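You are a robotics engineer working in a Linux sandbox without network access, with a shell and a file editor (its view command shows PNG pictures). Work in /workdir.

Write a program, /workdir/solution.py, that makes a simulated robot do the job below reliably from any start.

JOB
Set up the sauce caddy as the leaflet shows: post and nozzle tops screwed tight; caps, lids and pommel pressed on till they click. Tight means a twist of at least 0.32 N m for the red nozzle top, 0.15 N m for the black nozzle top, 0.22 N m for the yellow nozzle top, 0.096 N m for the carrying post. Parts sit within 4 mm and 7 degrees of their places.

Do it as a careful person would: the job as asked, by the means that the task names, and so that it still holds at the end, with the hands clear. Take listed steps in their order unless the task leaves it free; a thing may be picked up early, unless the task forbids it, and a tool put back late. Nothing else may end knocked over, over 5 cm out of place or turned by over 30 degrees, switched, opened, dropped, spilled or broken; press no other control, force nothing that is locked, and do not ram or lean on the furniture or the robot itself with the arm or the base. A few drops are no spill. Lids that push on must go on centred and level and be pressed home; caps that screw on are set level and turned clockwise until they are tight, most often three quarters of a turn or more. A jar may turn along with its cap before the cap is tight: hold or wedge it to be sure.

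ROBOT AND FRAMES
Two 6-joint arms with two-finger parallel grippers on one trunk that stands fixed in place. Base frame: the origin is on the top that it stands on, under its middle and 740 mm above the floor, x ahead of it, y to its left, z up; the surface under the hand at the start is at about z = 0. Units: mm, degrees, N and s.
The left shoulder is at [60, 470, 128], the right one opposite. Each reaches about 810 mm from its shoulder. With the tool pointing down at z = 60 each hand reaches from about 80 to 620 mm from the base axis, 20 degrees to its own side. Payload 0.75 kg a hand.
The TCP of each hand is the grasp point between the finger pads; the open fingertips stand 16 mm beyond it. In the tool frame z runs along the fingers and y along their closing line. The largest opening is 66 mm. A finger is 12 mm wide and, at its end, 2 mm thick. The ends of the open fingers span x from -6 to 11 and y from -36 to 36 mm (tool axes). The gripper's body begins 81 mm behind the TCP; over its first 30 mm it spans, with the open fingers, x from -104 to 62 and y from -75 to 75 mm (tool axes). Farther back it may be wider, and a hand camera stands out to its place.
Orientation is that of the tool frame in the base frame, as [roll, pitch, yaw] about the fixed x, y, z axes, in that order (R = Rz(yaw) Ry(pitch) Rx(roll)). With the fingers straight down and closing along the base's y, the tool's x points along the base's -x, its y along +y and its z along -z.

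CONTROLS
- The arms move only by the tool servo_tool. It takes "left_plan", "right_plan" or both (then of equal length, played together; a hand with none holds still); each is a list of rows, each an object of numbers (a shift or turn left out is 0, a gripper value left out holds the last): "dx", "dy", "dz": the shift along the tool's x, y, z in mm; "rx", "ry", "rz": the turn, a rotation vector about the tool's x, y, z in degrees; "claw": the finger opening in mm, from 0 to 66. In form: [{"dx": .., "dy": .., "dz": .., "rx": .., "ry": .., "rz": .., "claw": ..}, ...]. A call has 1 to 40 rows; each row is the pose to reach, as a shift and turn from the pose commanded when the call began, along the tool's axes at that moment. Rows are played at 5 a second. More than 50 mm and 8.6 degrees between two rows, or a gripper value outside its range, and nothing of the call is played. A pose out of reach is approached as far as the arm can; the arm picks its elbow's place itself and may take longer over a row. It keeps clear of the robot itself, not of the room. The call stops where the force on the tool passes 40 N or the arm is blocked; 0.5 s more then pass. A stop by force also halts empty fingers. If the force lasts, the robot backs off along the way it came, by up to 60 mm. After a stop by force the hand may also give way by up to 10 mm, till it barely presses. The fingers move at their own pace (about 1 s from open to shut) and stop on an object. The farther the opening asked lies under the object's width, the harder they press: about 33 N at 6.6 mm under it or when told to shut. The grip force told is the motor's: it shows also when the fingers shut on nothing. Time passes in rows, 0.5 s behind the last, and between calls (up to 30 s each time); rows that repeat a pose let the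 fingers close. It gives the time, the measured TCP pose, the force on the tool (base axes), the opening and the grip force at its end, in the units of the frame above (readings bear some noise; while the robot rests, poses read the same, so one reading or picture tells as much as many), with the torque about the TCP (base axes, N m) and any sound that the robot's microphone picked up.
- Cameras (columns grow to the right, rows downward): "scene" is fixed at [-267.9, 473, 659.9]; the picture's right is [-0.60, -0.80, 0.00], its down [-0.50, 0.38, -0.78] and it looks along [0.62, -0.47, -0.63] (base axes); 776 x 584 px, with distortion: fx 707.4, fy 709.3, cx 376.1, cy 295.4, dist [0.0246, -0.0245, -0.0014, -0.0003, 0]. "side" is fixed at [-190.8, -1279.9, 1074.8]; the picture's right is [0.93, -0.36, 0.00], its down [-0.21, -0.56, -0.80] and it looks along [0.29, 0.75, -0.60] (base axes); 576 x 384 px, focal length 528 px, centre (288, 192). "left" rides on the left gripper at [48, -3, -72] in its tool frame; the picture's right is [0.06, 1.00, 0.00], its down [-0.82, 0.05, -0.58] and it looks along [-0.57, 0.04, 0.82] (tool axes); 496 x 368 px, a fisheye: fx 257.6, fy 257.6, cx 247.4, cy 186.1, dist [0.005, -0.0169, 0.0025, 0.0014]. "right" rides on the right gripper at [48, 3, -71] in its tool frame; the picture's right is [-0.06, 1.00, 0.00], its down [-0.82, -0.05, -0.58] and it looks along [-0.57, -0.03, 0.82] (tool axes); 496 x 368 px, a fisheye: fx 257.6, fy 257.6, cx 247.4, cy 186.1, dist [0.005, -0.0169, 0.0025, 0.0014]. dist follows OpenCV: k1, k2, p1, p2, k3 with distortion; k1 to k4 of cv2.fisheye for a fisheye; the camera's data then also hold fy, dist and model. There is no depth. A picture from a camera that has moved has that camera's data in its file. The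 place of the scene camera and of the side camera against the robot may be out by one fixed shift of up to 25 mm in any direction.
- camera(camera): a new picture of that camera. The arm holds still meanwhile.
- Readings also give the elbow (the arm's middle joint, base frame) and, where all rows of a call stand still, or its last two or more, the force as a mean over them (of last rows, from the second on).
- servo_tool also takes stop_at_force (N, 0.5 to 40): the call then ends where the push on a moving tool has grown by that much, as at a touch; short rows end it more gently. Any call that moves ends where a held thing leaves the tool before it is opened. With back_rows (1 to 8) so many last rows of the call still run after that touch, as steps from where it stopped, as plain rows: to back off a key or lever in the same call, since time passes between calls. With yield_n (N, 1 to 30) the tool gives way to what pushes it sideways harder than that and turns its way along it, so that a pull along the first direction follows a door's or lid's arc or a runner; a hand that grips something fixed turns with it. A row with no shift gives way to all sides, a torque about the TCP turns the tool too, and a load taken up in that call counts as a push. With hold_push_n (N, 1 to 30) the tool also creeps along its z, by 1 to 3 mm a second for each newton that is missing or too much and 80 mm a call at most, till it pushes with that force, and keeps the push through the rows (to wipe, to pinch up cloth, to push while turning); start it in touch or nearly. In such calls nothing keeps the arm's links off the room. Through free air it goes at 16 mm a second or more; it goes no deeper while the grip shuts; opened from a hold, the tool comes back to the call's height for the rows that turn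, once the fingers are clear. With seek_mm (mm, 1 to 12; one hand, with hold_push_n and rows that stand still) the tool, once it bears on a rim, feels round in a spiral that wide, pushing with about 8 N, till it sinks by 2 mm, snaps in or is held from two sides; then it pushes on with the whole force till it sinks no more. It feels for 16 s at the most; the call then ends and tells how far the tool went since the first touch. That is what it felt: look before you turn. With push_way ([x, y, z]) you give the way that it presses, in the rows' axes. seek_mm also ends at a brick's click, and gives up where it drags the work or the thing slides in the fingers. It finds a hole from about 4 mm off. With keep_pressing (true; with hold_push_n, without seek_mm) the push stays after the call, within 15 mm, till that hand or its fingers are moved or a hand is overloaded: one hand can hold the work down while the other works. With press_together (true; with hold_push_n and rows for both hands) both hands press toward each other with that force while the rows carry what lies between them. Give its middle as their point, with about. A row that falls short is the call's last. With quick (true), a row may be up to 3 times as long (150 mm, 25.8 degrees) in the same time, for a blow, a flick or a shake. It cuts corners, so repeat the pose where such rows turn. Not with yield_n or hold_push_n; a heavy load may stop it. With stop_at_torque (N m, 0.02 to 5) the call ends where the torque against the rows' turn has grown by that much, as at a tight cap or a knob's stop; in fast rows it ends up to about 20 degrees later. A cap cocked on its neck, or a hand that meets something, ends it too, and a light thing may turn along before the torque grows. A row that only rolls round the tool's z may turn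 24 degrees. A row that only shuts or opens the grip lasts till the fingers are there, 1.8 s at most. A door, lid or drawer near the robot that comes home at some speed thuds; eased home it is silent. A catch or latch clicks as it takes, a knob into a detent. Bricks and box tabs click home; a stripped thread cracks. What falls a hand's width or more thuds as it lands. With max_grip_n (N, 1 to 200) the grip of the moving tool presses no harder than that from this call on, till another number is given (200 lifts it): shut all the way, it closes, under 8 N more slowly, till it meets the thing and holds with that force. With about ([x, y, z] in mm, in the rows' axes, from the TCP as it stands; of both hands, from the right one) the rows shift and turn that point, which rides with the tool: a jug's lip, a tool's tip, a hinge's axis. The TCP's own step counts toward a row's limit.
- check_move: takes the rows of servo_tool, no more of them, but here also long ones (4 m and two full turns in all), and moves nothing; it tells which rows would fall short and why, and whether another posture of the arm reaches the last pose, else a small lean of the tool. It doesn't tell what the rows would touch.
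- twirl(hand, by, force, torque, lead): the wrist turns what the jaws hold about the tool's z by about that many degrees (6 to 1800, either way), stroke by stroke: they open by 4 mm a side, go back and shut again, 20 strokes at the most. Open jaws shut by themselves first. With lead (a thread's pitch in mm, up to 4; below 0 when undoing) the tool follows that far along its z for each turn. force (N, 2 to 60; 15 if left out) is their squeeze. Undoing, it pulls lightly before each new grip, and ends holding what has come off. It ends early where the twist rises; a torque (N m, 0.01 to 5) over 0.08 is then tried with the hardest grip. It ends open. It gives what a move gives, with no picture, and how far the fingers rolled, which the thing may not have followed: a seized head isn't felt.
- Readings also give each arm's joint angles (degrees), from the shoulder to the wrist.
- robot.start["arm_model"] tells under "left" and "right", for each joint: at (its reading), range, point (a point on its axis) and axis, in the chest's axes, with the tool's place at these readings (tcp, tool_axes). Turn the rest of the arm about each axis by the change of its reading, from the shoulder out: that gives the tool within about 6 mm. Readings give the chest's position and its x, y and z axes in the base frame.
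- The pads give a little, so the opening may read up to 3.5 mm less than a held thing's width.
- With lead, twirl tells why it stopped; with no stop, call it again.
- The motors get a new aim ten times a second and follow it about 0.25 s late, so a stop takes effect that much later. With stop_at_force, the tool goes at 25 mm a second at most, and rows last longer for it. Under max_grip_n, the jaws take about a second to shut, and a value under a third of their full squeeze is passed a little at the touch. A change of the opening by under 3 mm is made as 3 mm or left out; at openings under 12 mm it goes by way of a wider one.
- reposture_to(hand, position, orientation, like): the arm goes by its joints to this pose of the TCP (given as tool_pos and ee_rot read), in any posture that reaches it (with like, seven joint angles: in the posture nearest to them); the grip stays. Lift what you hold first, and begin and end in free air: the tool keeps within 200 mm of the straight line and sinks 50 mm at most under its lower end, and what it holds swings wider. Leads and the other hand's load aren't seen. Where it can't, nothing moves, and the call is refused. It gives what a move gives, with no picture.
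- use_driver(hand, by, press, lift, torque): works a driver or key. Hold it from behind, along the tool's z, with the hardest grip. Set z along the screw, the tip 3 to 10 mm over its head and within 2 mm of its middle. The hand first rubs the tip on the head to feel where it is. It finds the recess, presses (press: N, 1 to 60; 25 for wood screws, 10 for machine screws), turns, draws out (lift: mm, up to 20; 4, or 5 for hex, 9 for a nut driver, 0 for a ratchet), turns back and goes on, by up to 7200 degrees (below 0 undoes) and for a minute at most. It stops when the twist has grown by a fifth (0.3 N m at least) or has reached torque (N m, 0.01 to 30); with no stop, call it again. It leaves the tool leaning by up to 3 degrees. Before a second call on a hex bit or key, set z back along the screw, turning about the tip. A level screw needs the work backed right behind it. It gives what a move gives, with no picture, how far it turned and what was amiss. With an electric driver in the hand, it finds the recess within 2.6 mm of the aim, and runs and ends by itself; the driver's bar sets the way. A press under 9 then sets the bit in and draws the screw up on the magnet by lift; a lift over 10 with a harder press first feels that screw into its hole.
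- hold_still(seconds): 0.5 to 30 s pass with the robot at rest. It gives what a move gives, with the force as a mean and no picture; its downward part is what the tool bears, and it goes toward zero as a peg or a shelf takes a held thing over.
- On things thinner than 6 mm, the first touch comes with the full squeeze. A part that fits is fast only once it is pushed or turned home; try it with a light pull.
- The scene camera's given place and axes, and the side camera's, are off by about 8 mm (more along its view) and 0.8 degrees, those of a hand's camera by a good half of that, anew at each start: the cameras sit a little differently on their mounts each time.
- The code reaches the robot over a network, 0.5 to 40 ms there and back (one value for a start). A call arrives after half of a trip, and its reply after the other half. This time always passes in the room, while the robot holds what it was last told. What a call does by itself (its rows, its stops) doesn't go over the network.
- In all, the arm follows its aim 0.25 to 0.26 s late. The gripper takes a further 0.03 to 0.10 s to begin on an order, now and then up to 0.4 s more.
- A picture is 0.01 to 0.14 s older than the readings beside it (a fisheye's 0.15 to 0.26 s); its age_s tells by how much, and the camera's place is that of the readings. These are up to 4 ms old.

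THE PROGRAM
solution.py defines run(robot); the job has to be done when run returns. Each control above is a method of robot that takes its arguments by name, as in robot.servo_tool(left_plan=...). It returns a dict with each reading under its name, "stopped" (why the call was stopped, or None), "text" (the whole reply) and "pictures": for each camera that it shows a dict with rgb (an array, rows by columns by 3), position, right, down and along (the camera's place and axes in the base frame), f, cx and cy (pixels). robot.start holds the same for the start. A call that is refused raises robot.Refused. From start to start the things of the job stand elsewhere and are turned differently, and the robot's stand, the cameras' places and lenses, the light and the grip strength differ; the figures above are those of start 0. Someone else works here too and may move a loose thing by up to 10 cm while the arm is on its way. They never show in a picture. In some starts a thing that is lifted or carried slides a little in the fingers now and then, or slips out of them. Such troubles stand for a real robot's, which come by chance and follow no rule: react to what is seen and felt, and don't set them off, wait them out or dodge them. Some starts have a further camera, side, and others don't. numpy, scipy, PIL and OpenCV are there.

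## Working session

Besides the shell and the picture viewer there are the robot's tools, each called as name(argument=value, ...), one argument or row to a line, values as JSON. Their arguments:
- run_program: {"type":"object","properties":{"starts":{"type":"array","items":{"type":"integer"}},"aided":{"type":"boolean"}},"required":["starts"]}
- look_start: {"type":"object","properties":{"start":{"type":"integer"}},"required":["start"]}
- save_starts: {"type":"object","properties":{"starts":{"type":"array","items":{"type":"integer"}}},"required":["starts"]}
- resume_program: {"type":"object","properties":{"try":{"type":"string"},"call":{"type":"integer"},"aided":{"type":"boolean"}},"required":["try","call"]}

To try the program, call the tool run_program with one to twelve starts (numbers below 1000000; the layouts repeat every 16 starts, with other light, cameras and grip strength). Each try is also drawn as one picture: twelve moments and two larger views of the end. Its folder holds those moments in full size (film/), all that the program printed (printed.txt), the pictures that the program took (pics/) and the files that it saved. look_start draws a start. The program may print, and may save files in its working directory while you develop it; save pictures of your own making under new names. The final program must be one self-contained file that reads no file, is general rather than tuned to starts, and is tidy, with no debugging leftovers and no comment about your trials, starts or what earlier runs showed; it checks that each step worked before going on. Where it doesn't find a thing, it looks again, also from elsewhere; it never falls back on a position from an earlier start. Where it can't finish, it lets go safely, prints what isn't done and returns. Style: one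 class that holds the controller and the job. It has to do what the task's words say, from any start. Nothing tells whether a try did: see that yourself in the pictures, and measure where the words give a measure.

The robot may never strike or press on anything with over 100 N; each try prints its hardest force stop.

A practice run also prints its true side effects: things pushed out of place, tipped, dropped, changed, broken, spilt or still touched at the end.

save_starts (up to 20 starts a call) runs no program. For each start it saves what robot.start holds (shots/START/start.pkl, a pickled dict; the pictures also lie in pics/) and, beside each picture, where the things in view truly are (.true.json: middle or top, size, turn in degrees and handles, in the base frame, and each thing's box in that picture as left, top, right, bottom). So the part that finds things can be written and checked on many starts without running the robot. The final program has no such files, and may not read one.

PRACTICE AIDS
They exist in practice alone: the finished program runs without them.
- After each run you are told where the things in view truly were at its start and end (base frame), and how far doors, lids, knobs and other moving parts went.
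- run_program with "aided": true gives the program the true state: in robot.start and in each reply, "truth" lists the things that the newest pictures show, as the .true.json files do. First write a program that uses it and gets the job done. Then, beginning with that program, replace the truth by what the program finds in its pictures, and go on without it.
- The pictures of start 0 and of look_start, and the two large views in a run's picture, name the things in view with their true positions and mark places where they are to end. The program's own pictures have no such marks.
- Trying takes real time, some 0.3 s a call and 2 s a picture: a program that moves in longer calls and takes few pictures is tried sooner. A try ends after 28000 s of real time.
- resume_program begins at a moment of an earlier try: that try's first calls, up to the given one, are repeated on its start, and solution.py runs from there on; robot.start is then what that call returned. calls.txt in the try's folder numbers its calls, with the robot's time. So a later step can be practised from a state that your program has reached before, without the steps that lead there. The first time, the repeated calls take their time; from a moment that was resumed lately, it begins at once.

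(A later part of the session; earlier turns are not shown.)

```bash
cd /workdir; cat src/e_job.py
```

```text
from d_move import *

GRIP_HEIGHT = {'post': 108, 'bottle': 76, 'nozzle': 8, 'cap': 10.5, 'pot': 34, 'lid': 7.5,
               'spoon': 54, 'pommel': 22.5}
LYING_GRIP = {'post': 85, 'bottle': 60, 'nozzle': 8, 'cap': 9.5, 'pot': 24, 'lid': 6, 'spoon': 50,
              'pommel': 22.5}
YAWS = np.arange(0, 360, 15.0)
LEANS = [(lean, lean) for lean in (0, 12, -12, 24, -24, 36, -36, 48, -48)]
TIPPING = [(43, -37), (-37, 43)]
# Where each camera looks to find the loose things: x, y and the way it faces.
SURVEY = {'left': [(60, 400, 70), (130, 230, 0), (40, 130, -80), (-30, 320, -170), (-170, 260, -170)],
          'right': [(80, -280, 0), (40, -110, 80), (-30, -300, 170), (-190, -260, 170)]}
NO_WAY = SimpleNamespace(cost=np.inf)


def cost(way):
    return way.cost


def opening_for(kind):
    return min(OPEN, GRIP_WIDTH[kind] + 22.0)


def approach_to(part):
    """From where, in the tool's frame, the open fingers close in on a part."""
    if part.kind == 'post' and part.frame[2, 2] > 0.7:
        return pose(34 * EX)
    return pose(-(50 if part.kind == 'bottle' else 38) * EZ)


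def heading(vector):
    return np.degrees(np.arctan2(vector[1], vector[0]))


class Handle(Move):
    # ------------------------------------------------------------ looking round

    def rate(self, hand, tools, gap, load=None, ignore=()):
        """A cost for each tool pose: high near limits and things, infinite where it won't do."""
        q = self.joints_for(hand, tools)
        room = joint_room(q)
        costs = np.full(len(q), np.inf)
        if (room > 0).any():
            space = self.clearance(hand, q[room > 0], gap, load, ignore)
            costs[room > 0] = np.where(space > 2, 40 * np.maximum(0, 1 - space / 12) ** 2, np.inf)
        stretched = np.nan_to_num(np.maximum(0, 55 - q[:, 2]) / 10) ** 2
        return costs + 12 * np.maximum(0, 1 - room / 12) + stretched

    def effort(self, hand, tools):
        moves = np.nan_to_num(abs(self.joints_for(hand, tools) - self.joints(hand)).max(-1))
        return moves / 40 + self.arms[hand].parked

    def viewpoint(self, target, distance, hands=tuple(SIDE), yaw=None, slant=8, extra=0.0):
        """A hand and a pose from which its camera looks at the target, so far from the vertical."""
        yaws, leans = (a.ravel() for a in np.meshgrid(YAWS, (0, -12, 12, 24, 36)))
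        axes, off = facing(yaws, leans), np.clip(slant - leans, 12, 45)
        best = NO_WAY
        for hand in hands:
            seen_at = self.arms[hand].mount[:3, 3] + distance * about(EY, -off)[..., 2]
            tools = pose(target - (axes @ seen_at[..., None])[..., 0], axes)
            costs = self.rate(hand, tools, OPEN, self.load(hand))
            costs += abs(leans + off - slant) / 6 + abs(leans) / 30 + self.effort(hand, tools) / 3
            costs += extra + self.whim * self.dice.random(len(costs))
            if yaw is not None:
                costs += abs((yaws - yaw + 180) % 360 - 180) / 8
            best = min(best, SimpleNamespace(cost=costs.min(), hand=hand, tool=tools[costs.argmin()]),
                       key=cost)
        return best

    def look_from(self, way):
        if np.isinf(way.cost):
            raise Trouble('there is no place to look from')
        self.travel(way.hand, way.tool, claw=OPEN)
        return self.look(way.hand)

    def overview(self, hand):
        """Pictures of all the table on a hand's side."""
        stray = 10 * self.whim * self.dice.uniform(-1, 1, (len(SURVEY[hand]), 3)) * [1, 1, 0]
        return [self.look_from(self.viewpoint([x, y, 0] + shift, 385 - 6 * self.whim, [hand], yaw))
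                for (x, y, yaw), shift in zip(SURVEY[hand], stray)]

    def table_spots(self, hand):
        spots = np.mgrid[-380:290:4.0, -560:620:4.0, 0:1].reshape(3, -1).T
        return spots[(spots[:, 1] * SIDE[hand] > -60)
                     & (spots[:, 0] + self.arms[hand].model[14] > -110)]

    def survey(self):
        """Calibrates both arms on the tray and finds the loose parts."""
        views = {}
        for hand in SIDE:
            self.anchor(hand)
            self.slide(hand, pose([min(0, 225 - self.reading(hand)[0, 3]), 0, 0]) @ self.tool(hand), 35)
        for hand, side in SIDE.items():
            start = np.array([230, 200 * side, 330]) - self.arms[hand].model[14:]
            self.travel(hand, pose(start, DOWN), claw=OPEN)
            views[hand] = [self.look(hand)] + self.overview(hand)
            self.park(hand)
            for view in views[hand]:
                self.place_view(view)
        for part in self.parts.values():
            if part.frame is None:
                hand = 'left' if part.colour in SAUCES else 'right'
                score, frame = self.search(part, views[hand], self.table_spots(hand))
                part.frame = frame if score > 0.4 else None

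    def find(self, part):
        """Looks for a part round where it was last seen, and then all over the table."""
        last, part.frame, part.sure = part.frame, None, False
        if last is not None:
            centre, views, yaw = middle(part, last) * [1, 1, 0], [], None
            for enough in (0.7, 0.5):
                views.append(self.look_from(self.viewpoint(centre, 330, yaw=yaw, slant=20)))
                score, frame = self.search(part, views, centre + level_grid(170, 4.0), True)
                if score > enough:
                    part.frame = frame
                    return
                yaw = heading(views[0].tool[:3, 0])
        for hand in sorted(SIDE, key=lambda h: (h == 'left') != (part.colour in SAUCES)):
            score, frame = self.search(part, self.overview(hand), self.table_spots(hand), True)
            if score > 0.45:
                part.frame = frame
                return
        raise Trouble(f'the {part.name} is nowhere to be seen')

    def best_fit(self, part, view, frames, spread, axes=np.eye(3), pivot=None):
        """Fits the part's outline from each of these poses; gives the best score and its pose."""
        usable, found = self.usable(view, part), []
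        if part.colour == 'black':
            view = shaded(view, bodies(part, frames[0]), usable)
        for k, frame in enumerate(frames):
            frame, score = fit_part(part, frame, [view], [usable], spread, axes, (8, 6, 4, 3, 3), pivot)
            if part.colour != 'grey':
                score = (score + agreement(part, frame, [view], [usable])) / 2
            found.append((score - 0.03 * (k > 0), frame))
        return max(found, key=first)

    def refit(self, part, view, radius=12.0):
        """Corrects where a loose part is from a near view; tells whether it points as it did."""
        axis = part.frame[:3, 2]
        if part.colour == 'grey':
            score, frame = self.best_fit(part, view, [part.frame], [0.7, 0.7, 0.3, 0.3, 0.3, 0.1])
        else:
            axes = [axis] if abs(axis[2]) > 0.7 else about(EZ, np.arange(-30, 31, 15)) @ axis
            if part.kind == 'cap' and radius > 8:
                axes = [EZ, *about(EZ, YAWS[:12])[..., 0]]
            score, frame = self.search_near(part, [view], [self.usable(view, part)], part.frame,
                                            axes, radius)
            if score < 0.45:
                part.missed_at.append(middle(part))
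                raise Trouble(f'the {part.name} is not where it was')
        if part.kind == 'cap':
            outward, squareness, light = near_end(frame, view)
            clear = score > 0.55 and squareness > 0.55 and not 0.68 < light < 0.82
            part.sure = clear or part.sure and abs(axis @ frame[:3, 2]) > 0.75
            if frame[:3, 2] @ (outward * (light - 0.75) if clear else axis) < 0:
                frame = frame @ pose(HEIGHT['cap'] * EZ, DOWN)
        part.frame = pose(frame[:3, 3], swing(axis, frame[:3, 2]) @ part.frame[:3, :3])
        part.score = score
        return axis @ frame[:3, 2] > 0.9

    def inspect(self, cap):
        """Looks at the ends of a tip cap, to learn which of them is open."""
        for tried in range(3):
            axis = cap.frame[:3, 2]
            if cap.sure:
                return
            if abs(axis[2]) > 0.7:
                yaws, slant = [None if tried == 0 else 120 * tried], 22
            else:
                yaws, slant = [heading(axis), heading(-axis)], 52
            ways = [min((self.viewpoint(middle(cap), distance, yaw=yaw, slant=slant, extra=distance / 12)
                         for distance in (135, 170, 215)), key=cost) for yaw in yaws]
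            ways = sorted((way for way in ways if way.cost < 45), key=cost)
            if ways:
                self.refit(cap, self.look_from(ways[tried % len(ways)]), 15)

    def check_hold(self, hand, view):
        """Measures how the held part lies in the fingers."""
        part = self.arms[hand].held
        pads, grip = view.tool @ pose(PAD), pose(-PAD) @ part.in_hand

        def fitted(frames, turning):
            return self.best_fit(part, view, frames, [0.6, 0.3, 0.6, 0.6 * turning, turning, 0.1],
                                 pads[:3, :3], inverse(grip)[:3, 3])

        def rough(tilts):
            x, z, tilt = (a.ravel() for a in np.meshgrid(np.arange(-6, 6.1), np.arange(-4, 12), tilts))
            trials = pads @ pose(np.stack([x, 0 * x, z], -1), about(EY, tilt)) @ grip
            return best_trial(part, trials, [view], [self.usable(view, part)], 0.008 * abs(tilt))[1]

        if part.colour == 'grey':
            score, frame = fitted([pads @ pose(down * EZ, about(EY, tilt)) @ grip
                                   for down in (0, 4, 8) for tilt in (0, -2, 2, -5, 5)], 0.5)
        else:
            guesses = [pads @ pose(shift) @ grip for shift in (0 * EZ, -4 * EX, 4 * EX, 4 * EZ - 2 * EX)]
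            score, frame = fitted([*guesses, *raised(guesses[0], [-4, -8]), rough([0])], 0.04)
            tilted = fitted([rough([-12, -8, -4, 4, 8, 12])], 0.5)
            if tilted[0] > max(score + 0.12, 0.6):
                score, frame = tilted
        if score > 0.45:
            part.in_hand = inverse(view.tool) @ frame
        return score

    # ------------------------------------------------------------ taking and setting down

    def plan(self, part, place, leans, judge=None):
        """The cheapest way to take a part and set it down on a place.

        leans are those of the tool, in pairs for taking and setting down. judge gives a cost
        to each way that the part's axis may then point.
        """
        best, axis = NO_WAY, part.frame[:3, 2]
        gap, width, approach = opening_for(part.kind), GRIP_WIDTH[part.kind], approach_to(part)
        below = self.parts.get(part.carrier) if place[2] > PLATE_TOP else None
        families = [YAWS] if abs(axis[2]) > 0.7 else [[heading(axis) + k] for k in (0, 180)]
        if part.kind == 'cap' and len(families) > 1 and leans is not TIPPING:
            families += [[heading(axis) + k] for k in (90, 270)]
        height = GRIP_HEIGHT[part.kind] if axis[2] > 0.7 else LYING_GRIP[part.kind]

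        def room(hand, tools, rise, ignore):
            costs = np.zeros(len(tools))
            for poses, opening in ((tools, gap), (tools @ approach, gap), (tools, width),
                                   (raised(tools, rise), width)):
                fine = np.isfinite(costs)
                costs[fine] = np.maximum(costs[fine], self.rate(hand, poses[fine], opening, ignore=ignore))
            return costs

        for (lean, lean_there), hand, yaws in itertools.product(leans, SIDE, families):
            takes = pose(part.frame[:3, 3] + height * axis, facing(yaws, lean)) @ pose(-PAD)
            grips, axes = inverse(part.frame) @ takes, facing(YAWS, lean_there)
            turned = axes @ grips[0, :3, :3].T
            liked = np.full(len(YAWS), abs(lean - 3) / 5 + 8 * (abs(grips[0, 2, 1]) > 0.7))
            liked += self.whim * self.dice.random() + (0 if judge is None else judge(turned[:, :, 2]))
            if liked.min() >= best.cost:
                continue
            lowest = (np.vstack(BODIES[part.kind]) @ turned[0, 2]).min()
            feet = place - lowest * EZ - HEIGHT[part.kind] / 2 * turned[:, :, 2] * [1, 1, 0]
            puts = pose(feet, turned) @ grips[0]
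            take = room(hand, takes, 28, [part]) + self.effort(hand, takes)
            if take.min() + liked.min() >= best.cost:
                continue
            take += self.whim * self.dice.random(len(take))
            put = room(hand, puts, 40, [part, below])
            rolls = [np.nan_to_num(self.joints_for(hand, tools)[:, 5]) for tools in (takes, puts)]
            costs = (take[:, None] + put + liked
                     + abs(rolls[0][:, None] - rolls[1]) / 60)
            if part.kind == 'spoon' and axis[2] > 0.7:
                costs = np.where(np.eye(len(YAWS)), costs, np.inf)
            i, j = np.unravel_index(costs.argmin(), costs.shape)
            if costs[i, j] < best.cost:
                best = SimpleNamespace(cost=costs[i, j], hand=hand, grip=grips[i], lean=lean,
                                       goal=puts[j] @ inverse(grips[i]))
        return best

    def towers(self):
        """The places of the tall parts on the caddy."""
        return carry(self.plate, np.array([part.place for part in self.parts.values()
                                           if part.kind in ('post', 'bottle')]))

    def free_spots(self, part, middle_y, count=4):
        """Level places near that y of the base with room for the part and a hand."""
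        origin = self.arms['left'].model[14:]
        spots = np.mgrid[100:420:15.0, -330:331:15.0, 0:1].reshape(3, -1).T - origin * [1, 1, 0]
        size = max(RADIUS[part.kind], 0 if part.frame[2, 2] > 0.7 else HEIGHT[part.kind] / 2)
        floors = floor_at(spots[:, None] + (size + 14) * CIRCLE)
        spots[:, 2] = floors[:, 0]
        things = [(*fixture[:2], fixture[2] + fixture[3] / 2) for fixture in self.fixtures()]
        things += [(x - origin[0], y - origin[1], r + top / 2) for x, y, r, top in FEET]
        things += [(*middle(other)[:2], RADIUS[other.kind] + middle(other)[2])
                   for other in self.standing_about(part)]
        things = np.array(things + [(x, y, 100) for x, y, _ in self.towers()])
        room = (np.linalg.norm(spots[:, None, :2] - things[:, :2], axis=-1) - things[:, 2]).min(1) - size
        merit = np.minimum(room, 70) - 0.3 * np.hypot(*(spots + origin - [170, middle_y, 0])[:, :2].T)
        merit[(np.ptp(floors, axis=1) > 0) | (room < 12)] = -np.inf
        best = []
        while len(best) < count and merit.max() > -np.inf:
            best.append(spots[merit.argmax()])
            merit[np.linalg.norm(spots - best[-1], axis=1) < 50] = -np.inf
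        return best

    def hand_over(self, part, place, leans):
        """The cheapest way to set an upright part down where it can better be taken from."""
        best, frame = NO_WAY, part.frame
        for spot in self.free_spots(part, 0):
            way = self.plan(part, spot, LEANS)
            if way.cost < best.cost:
                part.frame = way.goal
                way.cost += self.plan(part, place, leans).cost
                part.frame = frame
                best = min(best, way, key=cost)
        return best

    def righting(self, part):
        """The next move that brings a part that lies, or stands on its head, nearer to upright."""
        side = np.sign(middle(part)[1] + self.arms['left'].model[15])
        spots = self.free_spots(part, 0, 3) + self.free_spots(part, 150 * side, 2)

        def upward(axes):
            return np.where(axes[:, 2] > 0.9, 0, np.inf)

        def easy_to_tip(spot):
            grips = [pose(spot + RADIUS[part.kind] * EZ, facing(YAWS + 180 * (lean > 0), lean)) @ pose(-PAD)
                     for lean, _ in TIPPING]
            costs = np.array([self.rate(hand, tools, opening_for(part.kind), ignore=[part])
                              + 4 * (k > 0) for hand in SIDE for k, tools in enumerate(grips)])
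            costs = np.max([np.roll(costs, k, 1) for k in (-1, 0, 1)], axis=0).min(0)
            return lambda axes: np.where(abs(axes[:, 2]) < 0.4,
                                         costs[np.round(heading(axes.T) / 15).astype(int)], np.inf)

        lies = abs(part.frame[2, 2]) < 0.7
        ways = [self.plan(part, spot, TIPPING, judge=upward) for spot in spots if lies]
        if min(ways + [NO_WAY], key=cost).cost > 16:
            for spot in spots:
                ways.append(self.plan(part, spot, LEANS if lies else TIPPING, judge=easy_to_tip(spot)))
                if np.isfinite(ways[-1].cost):
                    ways[-1].cost += 14
        return min(ways + [NO_WAY], key=cost)

    def grip(self, hand, part):
        """Shuts the fingers on a part, which draws it into their middle."""
        centre = pose(HEIGHT[part.kind] / 2 * EZ)
        gap = self.claw(hand, 0, max_grip_n=200)
        grip = pose(-PAD) @ inverse(self.tool(hand)) @ part.frame
        by_its_ends = abs(grip[1, 2]) > 0.7
        if not -4.5 < gap - (HEIGHT if by_its_ends else GRIP_WIDTH)[part.kind] < 2.5:
            raise Trouble(f'the fingers missed the {part.name}')
        square = unit(grip[:3, 2] * ([0, 1, 0] if by_its_ends else [1, 0, 1]))
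        grip = pose(rotation=swing(grip[:3, 2], square)) @ grip @ centre
        grip[1, 3] = 0
        self.arms[hand].held, part.in_hand = part, pose(PAD) @ grip @ inverse(centre)

    def take(self, part, hand, grip):
        """Picks a part up; tells False, and leaves it, if it has turned meanwhile."""
        approach = approach_to(part)
        self.travel(hand, part.frame @ grip @ approach, claw=opening_for(part.kind))
        if not self.refit(part, self.look(hand)):
            return False
        self.settle(hand, part.frame @ grip @ approach, within=(3, 3, 8), tries=2)
        self.slide(hand, part.frame @ grip)
        self.settle(hand, part.frame @ grip, within=(1.5, 1.5, 2), tries=2)
        if not self.refit(part, self.look(hand), 6):
            self.slide(hand, self.tool(hand) @ approach)
            return False
        self.settle(hand, part.frame @ grip, within=(0.9, 0.9, 1.5), tries=3)
        self.grip(hand, part)
        self.slide(hand, raised(self.tool(hand), 30), 8)
        return True

    def let_go(self, hand, frame):
        """Opens the fingers on the held part, which is then thought to be at frame."""
        arm, part = self.arms[hand], self.arms[hand].held
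        self.bear(hand, self.tool(hand), 0 * EZ, claw=opening_for(part.kind), rest=3)
        arm.held, part.in_hand, part.frame = None, None, frame

    def release(self, hand, frame):
        """Lets go and draws back."""
        part = self.arms[hand].held
        self.let_go(hand, frame)
        self.slide(hand, self.tool(hand) @ approach_to(part), rest=1)

    def set_down(self, hand, tool):
        """Sets the held part on the floor under a pose of the tool."""
        part = self.arms[hand].held
        self.travel(hand, raised(tool, 22))
        self.check_hold(hand, self.look(hand))
        corners = np.vstack(bodies(part, tool @ part.in_hand))
        self.slide(hand, raised(tool, floor_at(corners.mean(0)) - corners[:, 2].min() - 1), 8, free=False)
        frame = self.tool(hand) @ part.in_hand
        axis = np.sign(frame[2, 2]) * EZ if abs(frame[2, 2]) > 0.7 else unit(frame[:3, 2] * [1, 1, 0])
        self.release(hand, resting(part.kind, middle(part, frame), axis))
        self.refit(part, self.look(hand))

    def shift(self, part, way):
        if self.take(part, way.hand, way.grip):
            self.set_down(way.hand, way.goal @ way.grip)

    def fetch(self, part, place, leans):
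        """Takes a part so that it can be set on its place; gives the hand and the part's goal."""
        for _ in range(9):
            if part.kind == 'cap':
                self.inspect(part)
            if part.frame[2, 2] > 0.7:
                way = self.plan(part, place, leans)
                detour = way if way.cost < 12 else self.hand_over(part, place, leans)
                if way.cost < detour.cost + 4:
                    if self.take(part, way.hand, way.grip):
                        return way.hand, way.goal
                    continue
            else:
                detour = self.righting(part)
            if np.isinf(detour.cost):
                break
            self.shift(part, detour)
        raise Trouble(f'there is no way to take the {part.name}')

    def prepare(self, part):
        """Stands a low part upright, away from where post and bottles will bar the way to it."""
        for _ in range(4):
            if part.kind == 'cap':
                self.inspect(part)
            cramped = level_distance(self.towers(), middle(part)).min() < 105
            if part.frame[2, 2] < 0.7:
                ways = [self.righting(part)]
            else:
                ways = [self.plan(part, spot, LEANS) for spot in self.free_spots(part, 60) if cramped]
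            way = min(ways + [NO_WAY], key=cost)
            if way.cost > (90 if cramped else 35):
                return
            self.shift(part, way)
```

```bash
cd /workdir; cat src/f_steps.py
```

```text
from e_job import *

TIGHT = {'post': 0.096, 'red nozzle': 0.32, 'black nozzle': 0.15, 'yellow nozzle': 0.22}
# How high over the foot of its carrier each kind of part sits, once it is home.
SEAT = {'nozzle': 102, 'cap': 30, 'lid': 35, 'pommel': 158}
# For each kind of part, the heights over its place at which it would catch on a rim and at
# which it is surely past that rim, and how far off the middle it may be.
ENTRY = {'post': (11, 6, 2.5), 'bottle': (28, 23, 2.0), 'nozzle': (12, 8.5, 1.2), 'cap': (14, 9, 1.2),
         'pot': (14, 9, 1.5), 'lid': (9, 6.5, 1.2), 'spoon': (30, 23, 1.5), 'pommel': (13, 8, 1.2)}
SPOON_LEANS = [(lean, lean) for lean in (24, 36, 48, 56, 64)]


def canted(ring, way, angle):
    """The pose of a bottle that is tipped in its ring, over the edge of its foot."""
    foot = ring - min(2.5, angle / 2.5) * way + RADIUS['bottle'] * np.sin(np.radians(angle)) * EZ
    return pose(foot, about(np.cross(EZ, way), angle))


class Job(Handle):
    # ------------------------------------------------------------ setting parts on their places

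    def place_of(self, part):
        if part.carrier is None:
            return carry(self.plate, np.array([part.place]))[0]
        return self.parts[part.carrier].frame[:3, 3] + SEAT[part.kind] * EZ

    def sight(self, part, view):
        """Corrects where, seen from above, a part and those under it stand on the caddy."""
        trials = pose(level_grid(5, 1)) @ part.frame
        rough = best_trial(part, trials, [view], [self.usable(view, part)])[1]
        score, frame = self.best_fit(part, view, [part.frame, rough], [1, 1, 0.1, 0.01, 0.01, 0.01])
        if score > 0.5:
            shift = pose((frame - part.frame)[:3, 3] * [1, 1, 0])
            for other in self.standing_about():
                if other is part or other.placed and level_distance(middle(other), frame[:3, 3]) < 15:
                    other.frame = shift @ other.frame
        return score

    def lookout(self, hand, part, over):
        """A pose near over from which the held part leaves the top of its carrier in plain view."""
        shifts = (level_grid(75, 25) + np.array([0, 20, 45, 75])[:, None, None] * EZ).reshape(-1, 3)
        tools, mount = pose(shifts) @ over, self.arms[hand].mount
        top = carry(inverse(tools @ mount), self.place_of(part)[None])[:, 0]
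        held = (inverse(mount) @ part.in_hand)[:3, 3]
        overlap = (24 / top[:, 2] + RADIUS[part.kind] / held[2]
                   - level_distance(top / top[:, 2:], held / held[2]))
        astray = abs(top[:, 1] / top[:, 2] + 0.33) - 0.2
        costs = 40 * (np.maximum(overlap, 0) + np.maximum(astray, 0)) + np.linalg.norm(shifts, axis=1) / 25
        return tools[(costs + self.rate(hand, tools, self.gap(hand), self.load(hand))).argmin()]

    def size_up(self, hand, part, over):
        """Measures the held part, and its carrier, and brings the tool to the pose over."""
        carrier = None if part.carrier == 'post' else self.parts.get(part.carrier)
        self.travel(hand, over if carrier is None else self.lookout(hand, part, over))
        view = self.look(hand)
        self.check_hold(hand, view)
        if carrier is not None:
            if self.sight(carrier, view) < 0.3:
                raise Trouble(f'the {carrier.name} is not in its place')
            self.travel(hand, over, rest=0)

    def insert(self, part):
        """Takes a part and lowers it toward its place till its foot has got past the rim there.

        Where it lands on the rim, it is tried next where the opening then most likely is.
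        Gives the hand and the tool's pose at which the part would be home.
        """
        rim, entered, play = ENTRY[part.kind]
        hand, goal = self.fetch(part, self.place_of(part), SPOON_LEANS if part.kind == 'spoon' else LEANS)
        offsets = level_grid(3 * play, play / 3)
        chances = (1 + np.sum(offsets ** 2, axis=1) / play ** 2) ** -2.5

        def fits(spots):
            return np.exp(-(level_distance(spots[..., None, :], offsets) / play) ** 4)

        def tool_at(offset):
            return pose(self.place_of(part) + offset, goal[:3, :3]) @ inverse(part.in_hand)

        self.clicked = False
            if tried % 3 == 0:
                self.size_up(hand, part, tool_at((rim + 14) * EZ))
            offset = offsets[(fits(offsets) @ chances).argmax()]
            tool, foot = tool_at(offset), part.in_hand[:3, 3]
            self.settle(hand, raised(tool, rim + 5), foot, within=(0.6, 0.6, 2), tries=7)
            self.slide(hand, raised(tool, entered - 3), 5, free=False, rest=1)
            miss = self.miss(hand, tool, foot)
            print('   entered', offset, miss)
            if miss[2] < entered:
                return hand, pose(miss * [1, 1, 0]) @ tool
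            chances *= 1 - 0.85 * fits(offset + miss)
            self.slide(hand, raised(tool, rim + 12), rest=1)
        raise Trouble(f'the {part.name} does not go in')

    def come_off(self, hand, part, rise):
        """Draws the open fingers up off a part on the caddy, and checks that it stays there.

        They first dip a little, which frees a fingertip that has caught in the part's wall.
        """
        tool = self.tool(hand)
        for dip in (6, 10):
            self.slide(hand, raised(tool, -dip), 4, free=False, rest=1)
            self.slide(hand, raised(tool, rise), rest=1)
            if self.sight(part, self.look(hand)) > 0.38:
                return
        raise Trouble(f'the {part.name} does not sit in its place')

    def stand_in(self, part):
        """Stands a bottle or pot in its ring, or a spoon in its socket."""
        hand, tool = self.insert(part)
        self.slide(hand, raised(tool, -1.5), 6, free=False)
        print('   down', self.miss(hand, tool, part.in_hand[:3, 3]))
        self.release(hand, pose(self.place_of(part), (tool @ part.in_hand)[:3, :3]))
        self.refit(part, self.look(hand), 5)
        part.placed = True

    def set_on_thread(self, part):
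        hand, tool = self.insert(part)
        self.slide(hand, raised(tool, 3 if part.kind == 'nozzle' else -1), 3, free=False)
        print('   down', self.miss(hand, tool, part.in_hand[:3, 3]))
        self.let_go(hand, pose(self.place_of(part) + 5 * EZ * (part.kind == 'nozzle')))
        part.placed = True

    def press(self, hand, tool):
        """Pushes harder and harder, with the tool over this pose, till something clicks."""
        for force in (6, 11, 16, 21, 26, 31, 36):
            print('   press', force, self.miss(hand, tool), self.now[hand + '_force'], self.clicked)
            if self.clicked:
                break
            self.bear(hand, raised(tool, self.miss(hand, tool)[2]), -force * EZ, rest=2)

    def press_on(self, part):
        """Sets a cap, lid or pommel on its carrier and presses it with the fingers round it."""
        hand, tool = self.insert(part)
        self.slide(hand, raised(tool, 1), 3, free=False)
        self.press(hand, tool)
        self.let_go(hand, pose(self.place_of(part)))
        part.placed = True
        self.come_off(hand, part, 22)
        if not self.clicked:
            raise Trouble(f'the {part.name} did not click')

    def press_from_above(self, part):
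        """Presses a part that sits on its carrier home with the shut fingertips."""
        top = part.frame[:3, 3] + HEIGHT[part.kind] * EZ
        tools = pose(top, facing(*(a.ravel() for a in np.meshgrid(YAWS, (0, 12, -12, 24))))) @ pose(-16.5 * EZ)
        ignore = [other for other in self.standing_about() if level_distance(middle(other), top) < 15]
        costs = {hand: self.rate(hand, tools, 0, ignore=ignore) + 30 * np.hypot(*tools[:, :2, 2].T)
                 for hand in SIDE}
        hand = min(SIDE, key=lambda h: costs[h].min())
        tool = tools[costs[hand].argmin()]
        self.travel(hand, raised(tool, 25), claw=OPEN)
        self.claw(hand, 0, max_grip_n=200)
        self.settle(hand, raised(tool, 9), 16 * EZ, within=(0.8, 0.8, 2))
        self.clicked = False
        self.slide(hand, tool, 3, free=False)
        self.press(hand, tool)
        self.slide(hand, raised(tool, 30), claw=OPEN)
        if not self.clicked:
            raise Trouble(f'the {part.name} did not click')

    # ------------------------------------------------------------ screwing

    def around(self, part, height, yaw):
        """Upright tool poses whose pads are at this height of an upright part."""
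        return pose(part.frame[:3, 3] + height * EZ, facing(yaw)) @ pose(-PAD)

    def reach_round(self, part, height):
        """Brings the open hand that has most room for turning round a part."""
        tools, gap = self.around(part, height, YAWS), GRIP_WIDTH[part.kind] + 12
        costs = {hand: np.minimum(self.rate(hand, tools, gap, ignore=[part]), 99) for hand in SIDE}
        hand = min(SIDE, key=lambda h: costs[h].mean() + 2 * self.arms[h].parked)
        tool = tools[(costs[hand] + 2 * self.effort(hand, tools)).argmin()]
        if np.linalg.norm(self.miss(hand, tool)) > 15:
            within_reach = joint_room(self.joints_for(hand, raised(tool, 15))) > 0
            self.travel(hand, raised(tool, 15 * within_reach), claw=opening_for(part.kind))
        self.settle(hand, tool, within=(1.5, 1.5, 3), tries=3)
        return hand

    def regrip(self, hand, part, height, rolled, squeeze):
        """Opens the fingers a little, rolls them to this angle, and grips the part again."""
        tool = self.around(part, height, heading(-self.tool(hand)[:3, 0]))
        self.bear(hand, tool, 0 * EZ, claw=GRIP_WIDTH[part.kind] + 12, rest=2)
        self.roll(hand, rolled - self.rolled(hand), 24)
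        tool = self.around(part, height, heading(-self.tool(hand)[:3, 0]))
        self.settle(hand, tool, within=(0.8, 0.8, 1.8), tries=4)
        if abs(self.claw(hand, 0, max_grip_n=squeeze) - GRIP_WIDTH[part.kind] + 1.5) > 3:
            raise Trouble(f'the {part.name} is not between the fingers')

    def stroke(self, hand, part, height, squeeze, push, torque):
        """Turns a part clockwise as far as the wrist goes; tells whether it ran freely."""
        self.regrip(hand, part, height, -145, squeeze)
        if push:
            self.bear(hand, self.tool(hand), -push * EZ)
        return self.roll(hand, 145 - self.rolled(hand), 12, stop_at_torque=torque)

    def tighten(self, hand, part, steps):
        """Turns the gripped part on in small steps; tells whether it got tight."""
        twists, wanted = [0.0], 1.25 * TIGHT[part.name] + 0.07
        for _ in range(steps):
            self.roll(hand, 4, 4, rest=3)
            twists.append(self.twist(hand))
            if np.mean(twists[-2:]) > wanted and len(twists) > 2:
                self.roll(hand, 4, 4, rest=3)
                print('   twists', np.round(100 * np.array(twists + [self.twist(hand)])))
                return True
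        print('   twists', np.round(100 * np.array(twists)))
        return False

    def screw_post(self, post):
        hand = self.reach_round(post, 115)
        for _ in range(9):
            if not self.stroke(hand, post, 115, 15, 0, 0.1):
                self.regrip(hand, post, 115, min(self.rolled(hand), 40), 200)
                if self.tighten(hand, post, 20):
                    self.claw(hand, opening_for('post'))
                    return
        raise Trouble('the post does not get tight')

    def wedging(self, hand, nozzle, bottle, ring):
        """The way to cant a bottle, and the grip on its top, that leave most room for turning."""
        inward = unit((shoulder(hand) - self.arms[hand].model[14:] - ring) * [1, 1, 0])
        grips = pose((SEAT['nozzle'] + 8) * EZ, facing(YAWS)) @ pose(-PAD)
        load, choices = (nozzle, pose(PAD + 8 * EZ, DOWN)), []
        for way in about(EZ, YAWS)[..., 0]:
            costs = np.max([self.rate(hand, canted(ring, way, angle) @ grips, 40, load, [bottle])
                            for angle in (0, 9, 18)], axis=0)
            costs = np.max([np.roll(costs, k) for k in range(5)], axis=0) + 0.01 * costs
            choices.append((costs.min() - 3 * way @ inward, way, grips[costs.argmin()]))
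        cost, way, grip = min(choices, key=first)
        if np.isinf(cost):
            raise Trouble(f'there is no room to wedge the {bottle.name}')
        return way, grip

    def tighten_wedged(self, hand, nozzle, bottle):
        """Cants the bottle till it jams in its ring, tightens its top, and sets it upright again."""
        ring = self.place_of(bottle)
        way, grip = self.wedging(hand, nozzle, bottle, ring)
        self.regrip(hand, nozzle, 8, -SIDE[hand] * self.joints_for(hand, pose(ring) @ grip)[5], 200)
        self.slide(hand, canted(ring, way, 11) @ grip, 5, free=False)
        for angle in (12.5, 14.5):
            self.bear(hand, canted(ring, way, angle) @ grip, 4 * way - 4 * EZ, rest=1)
            print('   cant', angle, self.miss(hand, canted(ring, way, angle) @ grip), way)
            tight = self.tighten(hand, nozzle, 7)
            tool = about(np.cross(EZ, way), -angle) @ self.tool(hand)[:3, :3]
            grip = inverse(pose(ring)) @ self.around(nozzle, 8, heading(-tool[:, 0]))
            if tight:
                break
        self.slide(hand, raised(pose(ring) @ grip, 2), 5, free=False)
        self.slide(hand, raised(pose(ring) @ grip, -1), 3, free=False)
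        return tight

    def screw_nozzle(self, nozzle):
        """Runs a top down under a push that keeps its bottle still, then tightens it."""
        bottle = self.parts[nozzle.carrier]
        bottle.frame = pose(self.place_of(bottle))
        nozzle.frame = pose(self.place_of(nozzle) + 5 * EZ)
        hand = self.reach_round(nozzle, 8)
        for count in range(7):
            free = self.stroke(hand, nozzle, 8, 200, 12, 0.15)
            nozzle.frame = pose(self.place_of(nozzle) + max(0, 3 - 2 * count) * EZ)
            if (count >= 2 or not free) and self.tighten_wedged(hand, nozzle, bottle):
                self.bear(hand, self.tool(hand), 0 * EZ, claw=opening_for('nozzle'), rest=3)
                nozzle.frame = pose(self.place_of(nozzle))
                self.come_off(hand, nozzle, 18)
                return
        raise Trouble(f'the {nozzle.name} does not get tight')

    # ------------------------------------------------------------ the job

    def mount(self, part):
        if part.kind in ('post', 'nozzle'):
            if not part.placed:
                self.set_on_thread(part)
            (self.screw_post if part.kind == 'post' else self.screw_nozzle)(part)
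        elif part.carrier is not None:
            (self.press_from_above if part.placed else self.press_on)(part)
        elif not part.placed:
            self.stand_in(part)
        part.done = True

    def put_aside(self, hand):
        """Sets the held part down on a free spot, lying or standing as it is."""
        part = self.arms[hand].held
        frame = self.tool(hand) @ part.in_hand
        axis = np.sign(frame[2, 2]) * EZ if abs(frame[2, 2]) > 0.5 else unit(frame[:3, 2] * [1, 1, 0])
        axes = about(EZ, YAWS) @ swing(frame[:3, 2], axis) @ frame[:3, :3]
        lowest = (np.vstack(BODIES[part.kind]) @ axes[0, 2]).min()
        tools = np.vstack([pose(spot - lowest * EZ - HEIGHT[part.kind] / 2 * axes[:, :, 2] * [1, 1, 0], axes)
                           for spot in self.free_spots(part, 120 * SIDE[hand], 8)]) @ inverse(part.in_hand)
        costs = self.rate(hand, tools, opening_for(part.kind)) + self.effort(hand, tools)
        self.slide(hand, raised(self.tool(hand), 25))
        self.set_down(hand, tools[(costs + self.whim * self.dice.random(len(costs))).argmin()])

    def free_hands(self):
        """Leaves both hands empty, open and clear of what they worked on."""
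        for hand, arm in self.arms.items():
            if arm.held is not None:
                self.put_aside(hand)
            elif not arm.parked:
                if arm.adrift:
                    self.bear(hand, self.tool(hand), 0 * EZ)
                if self.clearance(hand, self.joints(hand)[None], self.gap(hand))[0] < 4:
                    self.bear(hand, self.tool(hand), 0 * EZ, claw=min(OPEN, self.gap(hand) + 18), rest=3)
                    backs = self.tool(hand) @ pose(np.array([-30 * EZ, -15 * EZ, 30 * EX, 0 * EZ]))
                    self.slide(hand, backs[self.rate(hand, backs, self.gap(hand)).argmin()])

    def recover(self, part):
        """Frees the hands and finds out where the part has got to."""
        self.free_hands()
        if part.frame is not None and part.carrier in (None, *self.done()):
            place = self.place_of(part)
            if level_distance(part.frame[:3, 3], place) < 25:
                last, part.frame, part.placed = part.frame, pose(place + 2 * EZ), True
                if self.sight(part, self.look_from(self.viewpoint(middle(part), 170, slant=25))) > 0.5:
                    part.frame = raised(part.frame, -2)
                    return
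                part.frame, part.placed = last, False
        self.find(part)

    def persist(self, step, part, attempts):
        """Does a step on a part; where that goes wrong, again and in other ways."""
        for attempt in range(attempts):
            self.whim = 3.0 * attempt
            try:
                if attempt or part.frame is None:
                    self.recover(part)
                return step(part)
            except Trouble as trouble:
                print(f'{part.name}: {trouble}')
        with contextlib.suppress(Trouble):
            self.free_hands()

    def done(self):
        return [part.name for part in self.parts.values() if part.done]

    def work(self):
        """Does the job; gives the names of the parts that it could not put on."""
        self.survey()
        for part in 2 * list(self.parts.values()):
            if part.done or part.carrier not in (None, *self.done()):
                continue
            if part.kind in ('post', 'bottle'):
                for low in self.parts.values():
                    if low.kind in ('nozzle', 'cap') and not low.placed:
                        self.persist(self.prepare, low, 3)
            self.persist(self.mount, part, 6)
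        for hand in SIDE:
            self.park(hand)
        return [part.name for part in self.parts.values() if not part.done]
```

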